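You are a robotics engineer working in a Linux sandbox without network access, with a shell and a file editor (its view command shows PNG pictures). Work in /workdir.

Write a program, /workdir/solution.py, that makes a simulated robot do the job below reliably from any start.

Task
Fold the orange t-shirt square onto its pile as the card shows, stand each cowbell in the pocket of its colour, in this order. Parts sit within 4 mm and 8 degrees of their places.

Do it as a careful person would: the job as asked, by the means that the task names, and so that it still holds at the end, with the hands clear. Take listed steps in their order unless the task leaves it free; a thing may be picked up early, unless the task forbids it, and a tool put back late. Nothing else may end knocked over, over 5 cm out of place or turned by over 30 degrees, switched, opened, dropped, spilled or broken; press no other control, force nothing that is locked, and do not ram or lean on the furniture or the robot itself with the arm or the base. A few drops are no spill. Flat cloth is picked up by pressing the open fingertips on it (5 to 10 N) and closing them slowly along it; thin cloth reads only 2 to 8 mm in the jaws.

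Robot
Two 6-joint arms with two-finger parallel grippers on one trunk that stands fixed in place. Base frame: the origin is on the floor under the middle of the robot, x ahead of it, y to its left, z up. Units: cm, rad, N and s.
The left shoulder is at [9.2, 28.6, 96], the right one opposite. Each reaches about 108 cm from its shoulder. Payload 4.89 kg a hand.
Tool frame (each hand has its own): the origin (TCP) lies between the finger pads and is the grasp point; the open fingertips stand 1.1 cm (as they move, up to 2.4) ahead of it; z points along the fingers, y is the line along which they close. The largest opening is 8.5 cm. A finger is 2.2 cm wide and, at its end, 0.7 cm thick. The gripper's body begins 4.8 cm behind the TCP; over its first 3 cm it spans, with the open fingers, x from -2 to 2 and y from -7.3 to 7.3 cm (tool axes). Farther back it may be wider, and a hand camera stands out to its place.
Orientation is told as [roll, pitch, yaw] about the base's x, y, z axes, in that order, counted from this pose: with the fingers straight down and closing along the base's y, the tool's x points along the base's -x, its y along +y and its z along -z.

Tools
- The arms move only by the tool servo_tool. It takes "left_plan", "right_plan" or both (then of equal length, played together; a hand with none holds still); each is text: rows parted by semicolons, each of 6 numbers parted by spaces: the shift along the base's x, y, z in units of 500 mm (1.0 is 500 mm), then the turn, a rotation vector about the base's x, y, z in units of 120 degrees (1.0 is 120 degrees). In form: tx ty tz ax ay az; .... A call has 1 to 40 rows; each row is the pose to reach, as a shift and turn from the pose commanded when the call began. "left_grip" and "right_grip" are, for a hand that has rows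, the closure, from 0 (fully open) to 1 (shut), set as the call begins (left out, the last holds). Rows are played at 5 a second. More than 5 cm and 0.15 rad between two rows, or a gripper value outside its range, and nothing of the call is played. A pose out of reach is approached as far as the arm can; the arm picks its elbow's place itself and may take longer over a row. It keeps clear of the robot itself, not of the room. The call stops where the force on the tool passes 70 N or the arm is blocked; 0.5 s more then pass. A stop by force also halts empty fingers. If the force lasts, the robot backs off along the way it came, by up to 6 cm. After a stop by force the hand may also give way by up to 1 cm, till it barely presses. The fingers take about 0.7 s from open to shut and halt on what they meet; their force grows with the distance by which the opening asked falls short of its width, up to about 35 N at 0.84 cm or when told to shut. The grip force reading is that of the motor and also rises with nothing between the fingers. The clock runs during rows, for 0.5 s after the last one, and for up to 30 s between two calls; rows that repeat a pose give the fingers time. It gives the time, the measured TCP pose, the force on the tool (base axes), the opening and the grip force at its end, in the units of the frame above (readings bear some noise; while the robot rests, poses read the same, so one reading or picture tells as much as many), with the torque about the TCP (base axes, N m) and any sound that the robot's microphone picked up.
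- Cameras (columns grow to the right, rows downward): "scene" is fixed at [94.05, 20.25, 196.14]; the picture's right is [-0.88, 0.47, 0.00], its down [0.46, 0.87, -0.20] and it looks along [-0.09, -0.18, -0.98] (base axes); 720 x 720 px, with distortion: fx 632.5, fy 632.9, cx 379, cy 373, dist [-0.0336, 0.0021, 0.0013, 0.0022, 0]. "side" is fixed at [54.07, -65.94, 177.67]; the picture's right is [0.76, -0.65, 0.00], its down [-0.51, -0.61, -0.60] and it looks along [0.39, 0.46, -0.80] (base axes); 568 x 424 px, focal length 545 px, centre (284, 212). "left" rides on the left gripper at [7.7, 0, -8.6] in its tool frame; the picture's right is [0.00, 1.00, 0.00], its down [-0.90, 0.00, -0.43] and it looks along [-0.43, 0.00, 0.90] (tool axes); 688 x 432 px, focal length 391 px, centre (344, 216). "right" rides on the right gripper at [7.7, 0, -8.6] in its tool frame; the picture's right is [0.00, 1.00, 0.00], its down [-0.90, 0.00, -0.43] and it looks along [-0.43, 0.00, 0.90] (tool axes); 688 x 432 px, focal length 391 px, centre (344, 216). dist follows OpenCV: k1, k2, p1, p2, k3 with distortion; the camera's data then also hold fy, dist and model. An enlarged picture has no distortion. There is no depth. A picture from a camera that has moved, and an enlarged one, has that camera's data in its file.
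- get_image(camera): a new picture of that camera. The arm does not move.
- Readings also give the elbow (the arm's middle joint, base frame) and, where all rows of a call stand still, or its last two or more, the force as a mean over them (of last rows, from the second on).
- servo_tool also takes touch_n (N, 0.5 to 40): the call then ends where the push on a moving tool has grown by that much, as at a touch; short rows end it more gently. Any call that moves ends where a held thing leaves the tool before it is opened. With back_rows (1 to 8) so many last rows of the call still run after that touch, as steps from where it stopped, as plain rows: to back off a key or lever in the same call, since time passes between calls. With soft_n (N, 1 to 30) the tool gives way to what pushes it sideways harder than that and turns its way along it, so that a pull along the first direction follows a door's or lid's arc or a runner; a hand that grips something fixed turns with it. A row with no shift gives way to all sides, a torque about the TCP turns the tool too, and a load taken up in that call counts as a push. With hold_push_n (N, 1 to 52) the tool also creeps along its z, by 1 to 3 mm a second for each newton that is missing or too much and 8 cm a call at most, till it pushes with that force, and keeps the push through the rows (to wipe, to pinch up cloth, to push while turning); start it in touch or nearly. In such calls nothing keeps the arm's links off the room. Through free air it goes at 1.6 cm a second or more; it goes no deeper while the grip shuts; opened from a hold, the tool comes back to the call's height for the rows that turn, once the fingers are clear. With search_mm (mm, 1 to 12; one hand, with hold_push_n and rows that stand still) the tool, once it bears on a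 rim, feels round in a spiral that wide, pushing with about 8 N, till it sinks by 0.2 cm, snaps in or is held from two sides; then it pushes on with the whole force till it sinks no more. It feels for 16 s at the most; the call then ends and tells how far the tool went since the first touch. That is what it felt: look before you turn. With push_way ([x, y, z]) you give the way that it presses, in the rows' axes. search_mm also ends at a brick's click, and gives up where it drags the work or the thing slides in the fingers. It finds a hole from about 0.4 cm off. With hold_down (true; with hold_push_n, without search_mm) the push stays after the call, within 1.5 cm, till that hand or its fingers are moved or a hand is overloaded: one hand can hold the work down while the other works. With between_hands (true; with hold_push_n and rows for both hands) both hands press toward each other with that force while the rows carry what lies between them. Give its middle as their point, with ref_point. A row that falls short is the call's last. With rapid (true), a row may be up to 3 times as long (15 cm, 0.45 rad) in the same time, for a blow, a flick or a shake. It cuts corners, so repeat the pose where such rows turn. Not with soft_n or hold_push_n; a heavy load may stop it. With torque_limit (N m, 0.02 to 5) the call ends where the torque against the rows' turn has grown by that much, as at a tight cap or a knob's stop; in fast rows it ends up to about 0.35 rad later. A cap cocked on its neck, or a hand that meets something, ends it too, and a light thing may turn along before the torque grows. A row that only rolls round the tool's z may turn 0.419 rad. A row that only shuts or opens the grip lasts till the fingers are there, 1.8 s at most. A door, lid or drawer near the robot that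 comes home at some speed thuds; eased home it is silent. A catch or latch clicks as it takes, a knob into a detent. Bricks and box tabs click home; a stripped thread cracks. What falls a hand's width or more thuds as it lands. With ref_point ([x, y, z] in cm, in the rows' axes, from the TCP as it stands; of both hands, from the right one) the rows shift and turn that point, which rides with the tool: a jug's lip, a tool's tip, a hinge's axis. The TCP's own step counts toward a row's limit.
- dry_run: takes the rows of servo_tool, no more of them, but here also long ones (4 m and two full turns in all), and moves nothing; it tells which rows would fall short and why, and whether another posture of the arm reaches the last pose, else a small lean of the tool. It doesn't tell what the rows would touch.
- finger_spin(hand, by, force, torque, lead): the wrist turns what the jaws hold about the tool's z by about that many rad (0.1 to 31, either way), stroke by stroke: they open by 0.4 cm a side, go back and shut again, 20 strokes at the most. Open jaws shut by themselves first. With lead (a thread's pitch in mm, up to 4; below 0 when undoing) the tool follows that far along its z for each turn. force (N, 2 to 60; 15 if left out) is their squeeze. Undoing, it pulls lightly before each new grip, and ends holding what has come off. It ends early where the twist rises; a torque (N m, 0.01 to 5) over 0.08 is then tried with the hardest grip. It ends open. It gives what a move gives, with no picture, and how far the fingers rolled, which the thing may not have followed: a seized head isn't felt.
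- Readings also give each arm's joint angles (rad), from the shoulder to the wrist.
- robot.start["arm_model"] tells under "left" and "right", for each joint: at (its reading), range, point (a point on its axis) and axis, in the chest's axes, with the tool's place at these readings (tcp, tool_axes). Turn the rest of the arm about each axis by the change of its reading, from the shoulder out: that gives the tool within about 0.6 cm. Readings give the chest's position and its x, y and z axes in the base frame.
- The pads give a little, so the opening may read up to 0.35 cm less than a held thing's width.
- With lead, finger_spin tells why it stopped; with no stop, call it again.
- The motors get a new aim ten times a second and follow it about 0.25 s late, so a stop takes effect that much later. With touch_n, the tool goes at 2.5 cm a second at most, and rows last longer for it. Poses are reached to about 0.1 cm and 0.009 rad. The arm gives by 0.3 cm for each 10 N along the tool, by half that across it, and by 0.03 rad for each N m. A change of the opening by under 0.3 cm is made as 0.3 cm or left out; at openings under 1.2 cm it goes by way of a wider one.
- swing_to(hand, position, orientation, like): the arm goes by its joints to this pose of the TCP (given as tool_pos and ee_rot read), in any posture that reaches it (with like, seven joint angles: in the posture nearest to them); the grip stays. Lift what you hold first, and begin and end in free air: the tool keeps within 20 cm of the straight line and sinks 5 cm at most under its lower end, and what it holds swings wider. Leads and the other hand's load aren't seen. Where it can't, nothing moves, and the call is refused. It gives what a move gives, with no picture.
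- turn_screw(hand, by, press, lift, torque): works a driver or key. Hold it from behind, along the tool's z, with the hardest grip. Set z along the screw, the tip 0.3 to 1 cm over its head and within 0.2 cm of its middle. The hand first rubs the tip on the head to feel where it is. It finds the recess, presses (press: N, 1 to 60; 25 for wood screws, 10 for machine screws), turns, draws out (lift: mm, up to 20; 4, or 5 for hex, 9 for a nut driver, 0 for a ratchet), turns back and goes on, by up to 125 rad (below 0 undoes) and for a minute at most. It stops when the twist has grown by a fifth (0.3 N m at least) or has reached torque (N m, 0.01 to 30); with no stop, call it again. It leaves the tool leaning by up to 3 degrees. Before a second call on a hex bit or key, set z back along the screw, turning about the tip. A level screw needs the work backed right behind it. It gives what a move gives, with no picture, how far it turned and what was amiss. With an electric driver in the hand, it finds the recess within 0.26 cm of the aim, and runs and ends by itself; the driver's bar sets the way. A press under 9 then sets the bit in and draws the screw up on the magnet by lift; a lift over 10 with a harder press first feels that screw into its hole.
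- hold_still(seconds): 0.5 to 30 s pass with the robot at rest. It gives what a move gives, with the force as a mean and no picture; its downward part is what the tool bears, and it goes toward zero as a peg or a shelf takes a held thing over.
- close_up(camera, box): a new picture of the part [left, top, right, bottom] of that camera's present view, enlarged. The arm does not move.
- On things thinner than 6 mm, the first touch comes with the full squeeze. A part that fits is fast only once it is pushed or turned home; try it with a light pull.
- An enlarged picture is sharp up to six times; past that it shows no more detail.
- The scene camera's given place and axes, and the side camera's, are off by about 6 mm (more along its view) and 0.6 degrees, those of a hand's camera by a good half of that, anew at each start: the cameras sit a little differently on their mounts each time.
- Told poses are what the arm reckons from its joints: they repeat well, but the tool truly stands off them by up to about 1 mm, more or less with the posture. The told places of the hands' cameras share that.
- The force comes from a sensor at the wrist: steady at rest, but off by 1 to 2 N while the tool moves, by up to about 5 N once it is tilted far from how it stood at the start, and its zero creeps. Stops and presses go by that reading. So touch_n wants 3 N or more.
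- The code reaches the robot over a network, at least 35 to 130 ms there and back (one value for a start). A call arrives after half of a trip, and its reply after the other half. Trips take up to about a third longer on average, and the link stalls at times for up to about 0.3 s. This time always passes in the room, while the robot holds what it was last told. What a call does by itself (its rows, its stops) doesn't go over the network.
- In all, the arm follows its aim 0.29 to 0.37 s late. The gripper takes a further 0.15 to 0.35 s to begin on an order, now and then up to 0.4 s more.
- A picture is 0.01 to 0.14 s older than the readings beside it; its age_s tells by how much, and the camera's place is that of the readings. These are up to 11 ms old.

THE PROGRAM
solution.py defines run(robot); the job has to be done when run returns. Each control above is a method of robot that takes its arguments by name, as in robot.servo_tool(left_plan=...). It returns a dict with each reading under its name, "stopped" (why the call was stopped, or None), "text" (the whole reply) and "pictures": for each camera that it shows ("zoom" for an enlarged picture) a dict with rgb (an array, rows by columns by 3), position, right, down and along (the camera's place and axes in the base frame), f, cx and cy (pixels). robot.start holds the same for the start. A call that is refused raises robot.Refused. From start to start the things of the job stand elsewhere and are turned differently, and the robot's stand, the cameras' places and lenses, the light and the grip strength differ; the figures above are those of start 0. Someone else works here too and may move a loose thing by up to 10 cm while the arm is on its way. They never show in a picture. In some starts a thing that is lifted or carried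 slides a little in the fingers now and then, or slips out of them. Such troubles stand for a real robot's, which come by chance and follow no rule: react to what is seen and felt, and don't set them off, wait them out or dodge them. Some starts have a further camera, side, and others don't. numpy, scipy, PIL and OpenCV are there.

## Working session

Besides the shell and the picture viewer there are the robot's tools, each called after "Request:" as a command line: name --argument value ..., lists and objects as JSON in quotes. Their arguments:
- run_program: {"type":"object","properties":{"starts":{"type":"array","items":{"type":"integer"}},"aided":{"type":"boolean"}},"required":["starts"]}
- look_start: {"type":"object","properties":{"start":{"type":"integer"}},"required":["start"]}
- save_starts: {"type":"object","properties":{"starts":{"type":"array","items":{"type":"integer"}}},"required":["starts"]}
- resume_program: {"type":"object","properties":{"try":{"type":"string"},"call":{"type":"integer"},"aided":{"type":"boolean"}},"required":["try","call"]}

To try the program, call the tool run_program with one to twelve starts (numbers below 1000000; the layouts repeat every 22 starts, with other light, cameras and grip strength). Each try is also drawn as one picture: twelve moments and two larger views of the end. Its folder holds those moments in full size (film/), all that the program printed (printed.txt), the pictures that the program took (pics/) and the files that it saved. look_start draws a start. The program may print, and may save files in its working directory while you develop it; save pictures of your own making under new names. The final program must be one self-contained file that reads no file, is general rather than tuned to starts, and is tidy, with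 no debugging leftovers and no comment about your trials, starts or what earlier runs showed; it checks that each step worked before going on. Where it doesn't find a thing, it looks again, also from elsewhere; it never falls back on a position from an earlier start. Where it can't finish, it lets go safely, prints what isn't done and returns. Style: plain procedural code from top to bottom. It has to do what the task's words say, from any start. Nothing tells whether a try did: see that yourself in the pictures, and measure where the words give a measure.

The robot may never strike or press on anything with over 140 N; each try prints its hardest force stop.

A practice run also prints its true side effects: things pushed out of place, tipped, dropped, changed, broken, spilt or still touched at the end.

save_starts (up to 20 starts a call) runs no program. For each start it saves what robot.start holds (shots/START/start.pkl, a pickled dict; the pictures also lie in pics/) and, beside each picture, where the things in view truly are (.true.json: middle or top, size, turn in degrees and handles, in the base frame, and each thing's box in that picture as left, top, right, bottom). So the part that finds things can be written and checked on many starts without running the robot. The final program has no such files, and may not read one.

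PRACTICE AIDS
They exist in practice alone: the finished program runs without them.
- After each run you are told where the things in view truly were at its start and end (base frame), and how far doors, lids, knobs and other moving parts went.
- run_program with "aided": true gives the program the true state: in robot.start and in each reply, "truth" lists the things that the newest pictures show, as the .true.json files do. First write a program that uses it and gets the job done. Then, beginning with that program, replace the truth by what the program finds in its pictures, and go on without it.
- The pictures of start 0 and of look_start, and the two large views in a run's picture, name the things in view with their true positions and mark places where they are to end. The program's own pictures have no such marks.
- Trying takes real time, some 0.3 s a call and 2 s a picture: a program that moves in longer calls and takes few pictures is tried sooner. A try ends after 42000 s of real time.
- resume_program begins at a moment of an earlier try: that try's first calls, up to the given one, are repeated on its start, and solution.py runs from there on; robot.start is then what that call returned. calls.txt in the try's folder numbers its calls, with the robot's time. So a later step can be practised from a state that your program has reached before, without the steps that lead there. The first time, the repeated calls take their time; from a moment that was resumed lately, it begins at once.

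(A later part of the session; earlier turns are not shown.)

```bash
cd /workdir && awk '/PICK red.*13/{c++} c>=1' runs/018_start1628/log.txt | grep -vE 'travel<|let_go_of' | cut -c1-250 | head -24; grep -E 'PICK|HELD|CARRIED|CHECK|ASIDE' runs/018_start1628/log.txt | tail -22 | cut -c1-170; grep -h '^HELD' runs/018*/log.txt | cut -c1-150 | awk '{print}' | grep -v 'swing -\?0.0' 
```

```text
PICK red ('left', 0, 2.5, [13.9, -21.2])
176 carry_bell<seat_bells t=390.5 real=4955   | l [13.8, -21.3, 5.8] F[-1.0, -1.1, 3.7] w1.83 g28
HELD red fit-exp [0.0, 0.0, 0.0] swing 0.0 true-exp [0.14, -0.07, 2.22] tilt 1 true-fit [0.14, -0.07, 2.22] board true-fit [-0.07, -0.06, 0.0]
178 seat_held_bell<carry_bell<seat_bells t=392.4 real=4962   | l [13.9, -21.4, 5.8] F[0.2, 1.7, 24.8] w1.80 g28
179 lower_bell<seat_held_bell<carry_bell t=393.3 real=4965   | l [13.9, -21.4, 5.8] F[0.1, 1.8, 26.6] w1.80 g28
180 lower_bell<seat_held_bell<carry_bell t=394.4 real=4968 STOP stopped in row 3 (left hand): the force on the too  | l [13.9, -21.4, 5.8] F[1.4, 0.7, 2.9] w1.80 g28
LOWER 2.33
181 seat_held_bell<carry_bell<seat_bells t=395.4 real=4971   | l [13.6, -21.4, 6.3] F[1.3, -0.1, -0.4] w0.39 g24
182 seat_held_bell<carry_bell<seat_bells t=396.7 real=4975   | l [13.7, -21.5, 6.2] F[0.8, 5.0, 28.9] w0.39 g24
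183 lower_bell<seat_held_bell<carry_bell t=397.6 real=4980   | l [13.7, -21.5, 6.1] F[-0.4, 4.9, 31.4] w0.39 g24
LOWER 2.65
184 seat_held_bell<carry_bell<seat_bells t=398.4 real=4983   | l [13.7, -21.5, 6.1] F[2.7, 4.1, 18.3] w0.39 g25
185 seat_held_bell<carry_bell<seat_bells t=399.9 real=4991   | l [13.7, -21.5, 6.1] F[0.5, 5.7, 60.1] w0.39 g24
186 lower_bell<seat_held_bell<carry_bell t=400.8 real=4994   | l [13.7, -21.5, 6.1] F[-0.1, 5.7, 62.1] w0.39 g25
LOWER 2.64
187 seat_held_bell<carry_bell<seat_bells t=401.6 real=4998   | l [13.7, -21.5, 6.1] F[3.5, 4.5, 47.8] w0.39 g24
188 seat_held_bell<carry_bell<seat_bells t=402.8 real=5003 STOP stopped in row 4 (left hand): the force on the too  | l [13.8, -21.5, 6.2] F[-0.4, 0.0, 5.9] w0.39 g24
189 lower_bell<seat_held_bell<carry_bell t=403.9 real=5007 STOP stopped in row 2 (left hand): the force on the too  | l [13.8, -21.5, 6.2] F[-0.2, 0.1, 0.9] w0.39 g25
LOWER 2.68
190 seat_held_bell<carry_bell<seat_bells t=404.7 real=5010   | l [13.8, -21.5, 6.8] F[0.4, 0.2, -0.4] w0.39 g24
191 seat_held_bell<carry_bell<seat_bells t=406.2 real=5016   | l [13.7, -21.4, 6.1] F[-1.7, -6.2, 29.3] w0.39 g24
192 lower_bell<seat_held_bell<carry_bell t=407.1 real=5020   | l [13.7, -21.4, 6.1] F[-3.1, -5.9, 32.3] w0.39 g25
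LOWER 2.64
193 seat_held_bell<carry_bell<seat_bells t=407.9 real=5023   | l [13.7, -21.4, 6.1] F[0.6, -4.8, 17.7] w0.39 g25
ASIDE red True
PICK gold ('left', 0, 2.5, [15.9, -31.9])
HELD gold fit-exp [-0.05, -0.0, 0.2] swing 0.0 true-exp [0.07, 0.03, -0.01] tilt 1 true-fit [0.12, 0.03, -0.21] board true-fit [0.03, -0.06, 0.0]
CARRIED gold True {'into_pocket': True}
PICK silver ('left', 0, 2.5, [14.8, -26.6])
HELD silver fit-exp [-0.0, 0.0, 0.05] swing -0.0 true-exp [-0.02, -0.02, -0.07] tilt 0 true-fit [-0.02, -0.02, -0.12] board true-fit [-0.02, -0.05, -0.0]
CARRIED silver True {'into_pocket': True}
PICK red ('left', 0, 2.5, [13.9, -21.2])
HELD red fit-exp [0.0, 0.0, 0.0] swing 0.0 true-exp [0.14, -0.07, 2.22] tilt 1 true-fit [0.14, -0.07, 2.22] board true-fit [-0.07, -0.06, 0.0]
CARRIED red False {'into_pocket': True}
PICK red ('left', 0, 2.5, [14.0, -21.2])
HELD red fit-exp [-0.06, -0.0, 0.44] swing 2.0 true-exp [-0.09, 0.01, 0.15] tilt 1 true-fit [0.07, 0.01, -0.3] board true-fit [-0.01, -0.13, 0.0]
CARRIED red True {'into_pocket': True}
PICK green ('left', 0, 2.5, [13.1, -15.9])
CARRIED green False {'into_pocket': True}
PICK green ('left', 0, 2.5, [13.1, -15.9])
HELD green fit-exp [0.04, -0.0, 0.24] swing 4.0 true-exp [0.12, 0.07, -0.05] tilt 1 true-fit [0.29, 0.07, -0.3] board true-fit [-0.02, -0.13, 0.0]
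CARRIED green True {'into_pocket': True}
PICK blue ('left', 0, 2.5, [12.1, -10.6])
HELD blue fit-exp [-0.0, -0.0, 0.15] swing -0.0 true-exp [0.11, 0.04, -0.08] tilt 0 true-fit [0.11, 0.04, -0.23] board true-fit [-0.1, -0.14, 0.0]
CARRIED blue True {'into_pocket': True}
CHECK True ['blue', 'gold', 'green', 'red', 'silver']
HELD red fit-exp [-0.06, -0.0, 0.44] swing 2.0 true-exp [-0.09, 0.01, 0.15] tilt 1 true-fit [0.07, 0.01, -0.3] board true-fit [-0.01, -0.13, 0.0]
HELD green fit-exp [0.04, -0.0, 0.24] swing 4.0 true-exp [0.12, 0.07, -0.05] tilt 1 true-fit [0.29, 0.07, -0.3] board true-fit [-0.02, -0.13, 0.0]
HELD silver fit-exp [-0.14, 0.0, 0.1] swing -2.0 true-exp [-0.03, 0.09, -0.06] tilt 0 true-fit [0.01, 0.09, -0.16] board true-fit [0.01, 0.06, 0.0]
HELD red fit-exp [0.04, 0.0, 0.15] swing 2.0 true-exp [0.05, 0.1, -0.04] tilt 0 true-fit [0.1, 0.1, -0.19] board true-fit [-0.02, 0.04, 0.0]
HELD green fit-exp [0.14, -0.0, -0.0] swing 2.0 true-exp [-0.01, 0.01, -0.06] tilt 0 true-fit [-0.05, 0.01, -0.06] board true-fit [-0.04, -0.0, 0.0]
HELD red fit-exp [-0.06, -0.0, 0.2] swing 2.0 true-exp [0.01, 0.11, -0.03] tilt 0 true-fit [0.16, 0.11, -0.23] board true-fit [-0.02, 0.03, 0.0]
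HELD green fit-exp [0.09, -0.0, 0.05] swing 2.0 true-exp [-0.0, 0.05, -0.01] tilt 0 true-fit [0.01, 0.05, -0.06] board true-fit [-0.08, -0.03, -0.0]
HELD blue fit-exp [0.34, 0.0, -0.01] swing 4.0 true-exp [-0.01, 0.05, -0.05] tilt 0 true-fit [-0.14, 0.05, -0.05] board true-fit [-0.11, 0.01, 0.0]
HELD green fit-exp [0.04, 0.0, 0.1] swing 2.0 true-exp [-0.02, -0.01, -0.02] tilt 0 true-fit [0.04, -0.01, -0.12] board true-fit [-0.09, -0.03, -0.0]
HELD blue fit-exp [-0.11, -0.0, 0.15] swing 2.0 true-exp [-0.2, 0.03, -0.06] tilt 0 true-fit [0.0, 0.03, -0.21] board true-fit [-0.1, -0.02, -0.0]
HELD silver fit-exp [0.04, -0.0, -0.0] swing 2.0 true-exp [-0.07, -0.04, 0.0] tilt 1 true-fit [-0.01, -0.04, 0.0] board true-fit [-0.05, -0.01, -0.0]
HELD blue fit-exp [0.05, -0.0, 0.1] swing 2.0 true-exp [-0.1, 0.04, -0.05] tilt 0 true-fit [-0.04, 0.04, -0.15] board true-fit [-0.13, -0.03, 0.0]
HELD blue fit-exp [0.09, 0.0, 0.05] swing 2.0 true-exp [-0.04, -0.01, -0.03] tilt 0 true-fit [-0.03, -0.01, -0.08] board true-fit [-0.09, 0.0, 0.0]
HELD red fit-exp [0.14, -0.0, 0.05] swing 2.0 true-exp [0.04, -0.04, -0.05] tilt 0 true-fit [0.0, -0.04, -0.1] board true-fit [-0.02, 0.1, 0.0]
HELD blue fit-exp [0.04, -0.0, 0.15] swing 2.0 true-exp [0.04, 0.04, -0.1] tilt 0 true-fit [0.1, 0.04, -0.25] board true-fit [-0.07, 0.03, -0.0]
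HELD gold fit-exp [-0.01, -0.0, 0.1] swing 2.0 true-exp [-0.04, 0.03, -0.04] tilt 0 true-fit [0.07, 0.03, -0.14] board true-fit [-0.08, -0.04, -0.0]
HELD red fit-exp [0.14, -0.0, 0.35] swing 2.0 true-exp [0.02, -0.05, 0.21] tilt 0 true-fit [-0.02, -0.05, -0.14] board true-fit [-0.05, -0.05, 0.0]
HELD green fit-exp [0.09, -0.0, 0.05] swing 2.0 true-exp [-0.06, 0.01, -0.08] tilt 0 true-fit [-0.05, 0.01, -0.13] board true-fit [-0.07, 0.05, 0.0]
HELD blue fit-exp [0.14, -0.0, 0.05] swing 2.0 true-exp [0.09, -0.0, -0.0] tilt 0 true-fit [0.05, -0.0, -0.05] board true-fit [-0.11, 0.05, 0.0]
HELD silver fit-exp [1.69, -0.0, -0.55] swing 24.0 true-exp [1.23, -0.08, 1.29] tilt 97 true-fit [0.72, -0.08, 1.59] board true-fit [-0.09, -0.07, 0.0
```

```bash
cd /workdir && cat build.sh && wc -l src/* && cat src/a_base.py
```

```text
#!/bin/bash
cd /workdir; CORE="src/a_base.py src/b_see.py src/c_find.py src/d_things.py src/e_shirt.py src/f_run.py"
if [ "$1" = final ]; then cat $CORE > solution.py; else cat $CORE src/z_dev.py src/x_log.py src/$1.py > solution.py; fi
python3 -m py_compile solution.py && wc -l solution.py
  323 src/a_base.py
  220 src/b_see.py
  293 src/c_find.py
  393 src/d_things.py
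  415 src/e_shirt.py
   66 src/f_run.py
   12 src/x_bells.py
   27 src/x_full.py
   49 src/x_log.py
   26 src/x_pile.py
   41 src/x_survey.py
   68 src/z_dev.py
 1933 total
"""Folds the orange t-shirt onto its pile, then stands each cowbell in its pocket.

All places are in the table's frame, in cm: the origin is the front left corner of
the top, x runs away from the robot, y to the left (so the table lies at y < 0) and
z up. Angles are in degrees. A pose is a pair of TCP position and rotation matrix.
"""
import itertools

import cv2
import numpy as np
from scipy.spatial.transform import Rotation

HANDS = ("left", "right")
SIDE = {"left": 1.0, "right": -1.0}
UP = np.array([0.0, 0.0, 1.0])
FINGERS_DOWN = np.diag([-1.0, 1.0, -1.0])
CAMERA_MOUNT = np.array([7.7, 0.0, -8.6])
OPEN = 8.5
TRAVEL_HEIGHT = 17.0
# Balls that cover the gripper's body, its fingers and the camera: x, y, z in the tool's frame, and radius.
GRIPPER_BALLS = np.array([(0, 4.7, -5.5, 2.6), (0, -4.7, -5.5, 2.6), (0, 3, 0, 1.8), (0, -3, 0, 1.8), (7.7, 0, -9.5, 2.8)])

TABLE_TOP = 74.0
TABLE_DEPTH, TABLE_WIDTH, TABLE_RIM = 68.0, 123.0, 1.8
BOARD_HALF = np.array([3.32, 13.5])
POCKET_PITCH, POCKET_FLOOR, POCKET_RIM = 5.4, 1.8, 2.4
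FOLDED = np.array([22.0, 18.0])
PILE_HEIGHT = 4.1
COLOURS = ("gold", "silver", "red", "green", "blue")

# Colours as (log red/green, log blue/green), counted from those of the table top.
CHROMA = {"gold": (0.45, -1.25), "silver": (0.20, -0.15), "red": (1.40, -0.27), "green": (-0.55, -0.70),
          "blue": (-0.38, 0.48), "cloth": (0.82, -0.70), "wood": (0.52, -0.58)}

# What the program knows: the robot, its last reply, the table's frame, the commanded
# poses, each camera's corrections and the places of the things.
state = {}


class Trouble(Exception):
    """A step has failed in a way that the program cannot mend."""


# ---------------------------------------------------------------- geometry

def heading(angle):
    return np.array([np.cos(np.radians(angle)), np.sin(np.radians(angle))])


def bearing(vector):
    return np.degrees(np.arctan2(vector[1], vector[0]))


def wrap(angle, period=360.0):
    return (angle + period / 2) % period - period / 2


def unit(vector):
    return vector / max(np.linalg.norm(vector), 1e-9)


def about_z(angle):
    cos, sin = heading(angle)
    return np.array([[cos, -sin, 0.0], [sin, cos, 0.0], [0.0, 0.0, 1.0]])


def leaning(angle, toward):
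    """The rotation that swings fingers pointing down by this angle toward a bearing."""
    axis = np.array([*heading(toward - 90), 0.0])
    return Rotation.from_rotvec(axis * np.radians(angle)).as_matrix()


def grip_turn(yaw, lean=0.0):
    """Fingers closing across the bearing yaw and leaning toward it, so both tips stay level."""
    return leaning(lean, yaw) @ about_z(yaw) @ FINGERS_DOWN


def tips_ahead(width):
    """How far the fingertips stand ahead of the TCP at this opening."""
    return np.sqrt(32.5 - (width / 2 - 0.6) ** 2) - 3.27


def tips_at(place, height, turn, width=0.0):
    """The pose that has the fingertips at this place and height."""
    return np.array([place[0], place[1], height]) - turn[:, 2] * tips_ahead(width), turn


def tips_of(pose, width=0.0):
    return pose[0] + pose[1][:, 2] * tips_ahead(width)


def shifted(pose, shift):
    return pose[0] + shift, pose[1]


def carried(pose, start, end):
    """Where a pose gets to when it rides along from the pose start to the pose end."""
    turn = end[1] @ start[1].T
    return end[0] + turn @ (pose[0] - start[0]), turn @ pose[1]


def lean_of(turn):
    return np.degrees(np.arccos(np.clip(-turn[2, 2], -1, 1)))


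def angle_between(pose, other):
    return np.degrees(Rotation.from_matrix(pose[1] @ other[1].T).magnitude())


def pieces(corners, closed=False, length=0.3):
    """A line through these corners, cut into short pieces."""
    corners = np.array([*corners, *corners[:closed]], float)
    run = np.concatenate([[0], np.cumsum(np.linalg.norm(np.diff(corners, axis=0), axis=1))])
    marks = np.linspace(0, run[-1], int(run[-1] / length) + 2)
    points = np.stack([np.interp(marks, run, corners[:, i]) for i in range(3)], 1)
    return np.stack([points[:-1], points[1:]], 1)


def to_segment(points, start, end):
    """Distance of each point from a line segment."""
    along = end - start
    share = np.clip((points - start) @ along / max(along @ along, 1e-9), 0, 1)
    return np.linalg.norm(points - start - share[..., None] * along, axis=-1)


def to_rectangle(points, middle, yaw, half):
    """Distance of each point from a rectangle; negative inside."""
    local = np.abs((points - middle) @ np.stack([heading(yaw), heading(yaw + 90)], 1)) - half
    return np.linalg.norm(np.maximum(local, 0), axis=-1) + np.minimum(local.max(-1), 0)


# ---------------------------------------------------------------- the arms

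def posture(hand, pose):
    """The reach to spare (cm), the wrist's roll and the arm's bearing at a pose."""
    position, turn = pose
    wrist = position - 24.2 * turn[:, 2] - state["shoulder"][hand]
    arm = bearing(wrist) + SIDE[hand] * np.degrees(np.arcsin(min(1, 13.4 / np.hypot(*wrist[:2]))))
    link = unit(np.cross(turn[:, 2], [*heading(arm + 90), 0]))
    joint = wrist - 10 * link
    spare = 81.65 - np.hypot(joint[:2] @ heading(arm), joint[2])
    return spare, bearing([-turn[:, 0] @ link, -turn[:, 1] @ link]), arm


def reaches(hand, pose, margin=1.0):
    spare, roll, _ = posture(hand, pose)
    return spare > margin and abs(roll) < 168


def within_reach(hand, pose):
    """The pose, leaned about the fingertips toward the arm's longest stretch as far as its length demands."""
    tips = tips_of(pose)
    stretched = leaning(60, bearing(tips - state["shoulder"][hand])) @ -UP
    axis = unit(np.cross(pose[1][:, 2], stretched))
    for angle in np.arange(0, np.arccos(min(1.0, pose[1][:, 2] @ stretched)) + 0.01, 0.035):
        leaned = tips_at(tips, tips[2], Rotation.from_rotvec(axis * angle).as_matrix() @ pose[1])
        if posture(hand, leaned)[0] > 0.8:
            break
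    return leaned


def extra_lean(hand, pose):
    return angle_between(pose, within_reach(hand, pose))


def arm_balls(hand, pose):
    """Balls that cover an arm from the elbow to the fingertips."""
    position, turn = pose
    shoulder, left = state["shoulder"][hand], np.array([*heading(posture(hand, pose)[2] + 90), 0])
    wrist = position - 24.2 * turn[:, 2]
    joint = wrist - 10 * unit(np.cross(turn[:, 2], left))
    chord = joint + 12.7 * SIDE[hand] * left - shoulder
    elbow = shoulder + chord / 2 + unit(np.cross(chord, left)) * np.sqrt(max(0, 40.85 ** 2 - chord @ chord / 4))
    links = pieces([elbow, shoulder + chord, joint, wrist, position - 8 * turn[:, 2]], length=2.0)[:, 1]
    return np.vstack([[(*elbow - inward * SIDE[hand] * left, 6.0) for inward in (0, 7, 14)], np.insert(links, 3, 4.5, 1),
                      np.column_stack([position + GRIPPER_BALLS[:, :3] @ turn.T, GRIPPER_BALLS[:, 3]])])


def arms_apart(poses):
    """The gap between the two arms when the hands have these poses."""
    left, right = (arm_balls(hand, poses[hand]) for hand in HANDS)
    return (np.linalg.norm(left[:, None, :3] - right[:, :3], axis=-1) - left[:, 3:] - right[:, 3]).min()


def least_gap(stations):
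    return min(arms_apart({hand: within_reach(hand, station[hand]) for hand in HANDS}) for station in stations)


def unrolled(hand, pose):
    """A pose as position, lean vector and a yaw that is continuous over the wrist's range."""
    lean, toward = lean_of(pose[1]), bearing(pose[1][:, 2])
    yaw = bearing((leaning(lean, toward).T @ pose[1] @ FINGERS_DOWN)[:, 0])
    _, roll, arm = posture(hand, pose)
    return np.array([*pose[0], *(lean * heading(toward)), arm + roll + wrap(yaw - arm - roll)])


def rolled(numbers):
    lean = numbers[3:5]
    return numbers[:3], leaning(np.linalg.norm(lean), bearing(lean)) @ about_z(numbers[5]) @ FINGERS_DOWN


def measured(hand):
    reply = state["reply"]
    turn = Rotation.from_euler("xyz", reply[hand + "_ee_rot"]).as_matrix() @ FINGERS_DOWN
    return state["axes"].T @ (reply[hand + "_tool_pos"] - state["origin"]), state["axes"].T @ turn


def opening(hand):
    return state["reply"][hand + "_gripper_width"]


def push_up(hand):
    return state["reply"][hand + "_contact_force"][2]


def tension():
    """How hard what both hands hold pulls them toward each other."""
    apart = state["axes"] @ unit(state["aim"]["left"][0] - state["aim"]["right"][0])
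    return np.subtract(state["reply"]["right_contact_force"], state["reply"]["left_contact_force"]) @ apart / 2


def play(rows, widths=None, **options):
    """Plays poses row by row, for one hand or both. Tells whether they ran to their end."""
    for hand, width in (widths or {}).items():
        options[hand + "_grip"] = float(np.clip(1 - width / OPEN, 0, 1))
    for first in range(0, len(next(iter(rows.values()))), 40):
        for hand, poses in rows.items():
            position, turn = state["aim"][hand]
            options[hand + "_plan"] = "; ".join(
                " ".join("%.5f" % value for value in (
                    *state["axes"] @ (p - position) / 50,
                    *state["axes"] @ Rotation.from_matrix(r @ turn.T).as_rotvec() / np.radians(120)))
                for p, r in poses[first:first + 40])
            state["aim"][hand] = poses[first:first + 40][-1]
        reply = state["reply"] = state["robot"].servo_tool(**options)
        astray = any(np.linalg.norm(measured(hand)[0] - state["aim"][hand][0]) > 1.5 for hand in rows)
        if reply["stopped"] or astray or "hold_push_n" in options:
            state["aim"].update({hand: measured(hand) for hand in rows})
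            if reply["stopped"] or (astray and "hold_push_n" not in options):
                return False
    return True


def rows_through(stations, step):
    """Rows from the commanded poses through stations; each station holds a pose for each moving hand."""
    rows = {hand: [] for hand in stations[0]}
    here = {hand: unrolled(hand, state["aim"][hand]) for hand in rows}
    for station in stations:
        there = {hand: unrolled(hand, within_reach(hand, station[hand])) for hand in rows}
        gaps = [there[hand] - here[hand] for hand in rows]
        count = int(np.ceil(max(0.5, *(np.linalg.norm(gap[:3]) / step for gap in gaps),
                                *((np.linalg.norm(gap[3:5]) + abs(gap[5])) / 8.3 for gap in gaps))))
        for hand, gap in zip(rows, gaps):
            rows[hand] += [rolled(here[hand] + gap * (k + 1) / count) for k in range(count)]
        here = there
    return rows


def move_through(stations, widths=None, step=4.5, hold=0, **options):
    """Takes one hand or both through stations, and holds the last one for so many rows."""
    return play({hand: poses + poses[-1:] * hold for hand, poses in rows_through(stations, step).items()}, widths, **options)


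def move(hand, poses, **options):
    return move_through([{hand: pose} for pose in poses], **options)


def set_fingers(widths, rows=2):
    return play({hand: [state["aim"][hand]] * rows for hand in widths}, widths)


def raised(pose, height=TRAVEL_HEIGHT):
    return shifted(pose, UP * max(0.0, height - tips_of(pose)[2]))


def backed(pose, distance):
    return shifted(pose, -pose[1][:, 2] * distance)


def resting(hand):
    """A pose in front of the hand's own shoulder, clear of the other arm."""
    forward = bearing(state["axes"][0])
    return tips_at(state["shoulder"][hand][:2] + 44 * heading(forward + 12 * SIDE[hand]), 27, grip_turn(forward))


def nearer_hand(place):
    return min(HANDS, key=lambda hand: np.linalg.norm(place - state["shoulder"][hand][:2]) - 6 * SIDE[hand])


def safe_route(start, end):
    """The stations between two pairs of poses that keep the arms apart: none, by turns, or drawn back toward rest."""
    def drawn_back(poses):
        return {hand: shifted(pose, 16 * unit(resting(hand)[0] - pose[0])) for hand, pose in poses.items()}

    def gap(route):
        rows = rows_through([start, *route, end], 3.0)
        return min(arms_apart(dict(zip(rows, pair))) for pair in zip(*rows.values()))

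    rest = {hand: resting(hand) for hand in HANDS}
    routes = ([], [drawn_back(start)], [drawn_back(end)], *([dict(start, **{hand: end[hand]})] for hand in HANDS),
              [drawn_back(start), drawn_back(end)], *([dict(start, **{hand: rest[hand]}), dict(end, **{hand: rest[hand]})] for hand in HANDS), [rest])
    enough = min(5.0, arms_apart(state["aim"]) - 0.5, arms_apart(end) - 0.5)
    for route in routes:
        if gap(route) > enough:
            return route
    return max(routes, key=gap)


def travel(goals, widths=None, hold=1):
    """Takes empty hands to poses: up, across above all things, and down. A hand with no goal goes to rest."""
    goals = {hand: goals.get(hand, resting(hand)) for hand in HANDS}
    for detour, height in (([], TRAVEL_HEIGHT), ([{hand: resting(hand) for hand in HANDS}], TRAVEL_HEIGHT - 6)):
        start = {hand: raised(pose) for hand, pose in state["aim"].items()}
        end = {hand: within_reach(hand, raised(pose, height)) for hand, pose in goals.items()}
        if widths and min(tips_of(pose)[2] for pose in state["aim"].values()) < 7:
            move_through([start])
        if move_through([start, *(detour or safe_route(start, end)), end, goals], widths, hold=hold):
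            # A stop or a push leaves the robot's own aim a little off the one kept here; in free air the reading tells it.
            for hand in HANDS:
                if np.linalg.norm(measured(hand)[0] - state["aim"][hand][0]) > 0.25:
                    state["aim"][hand] = measured(hand)
            return
    raise Trouble("an arm cannot get to where it is needed")
```

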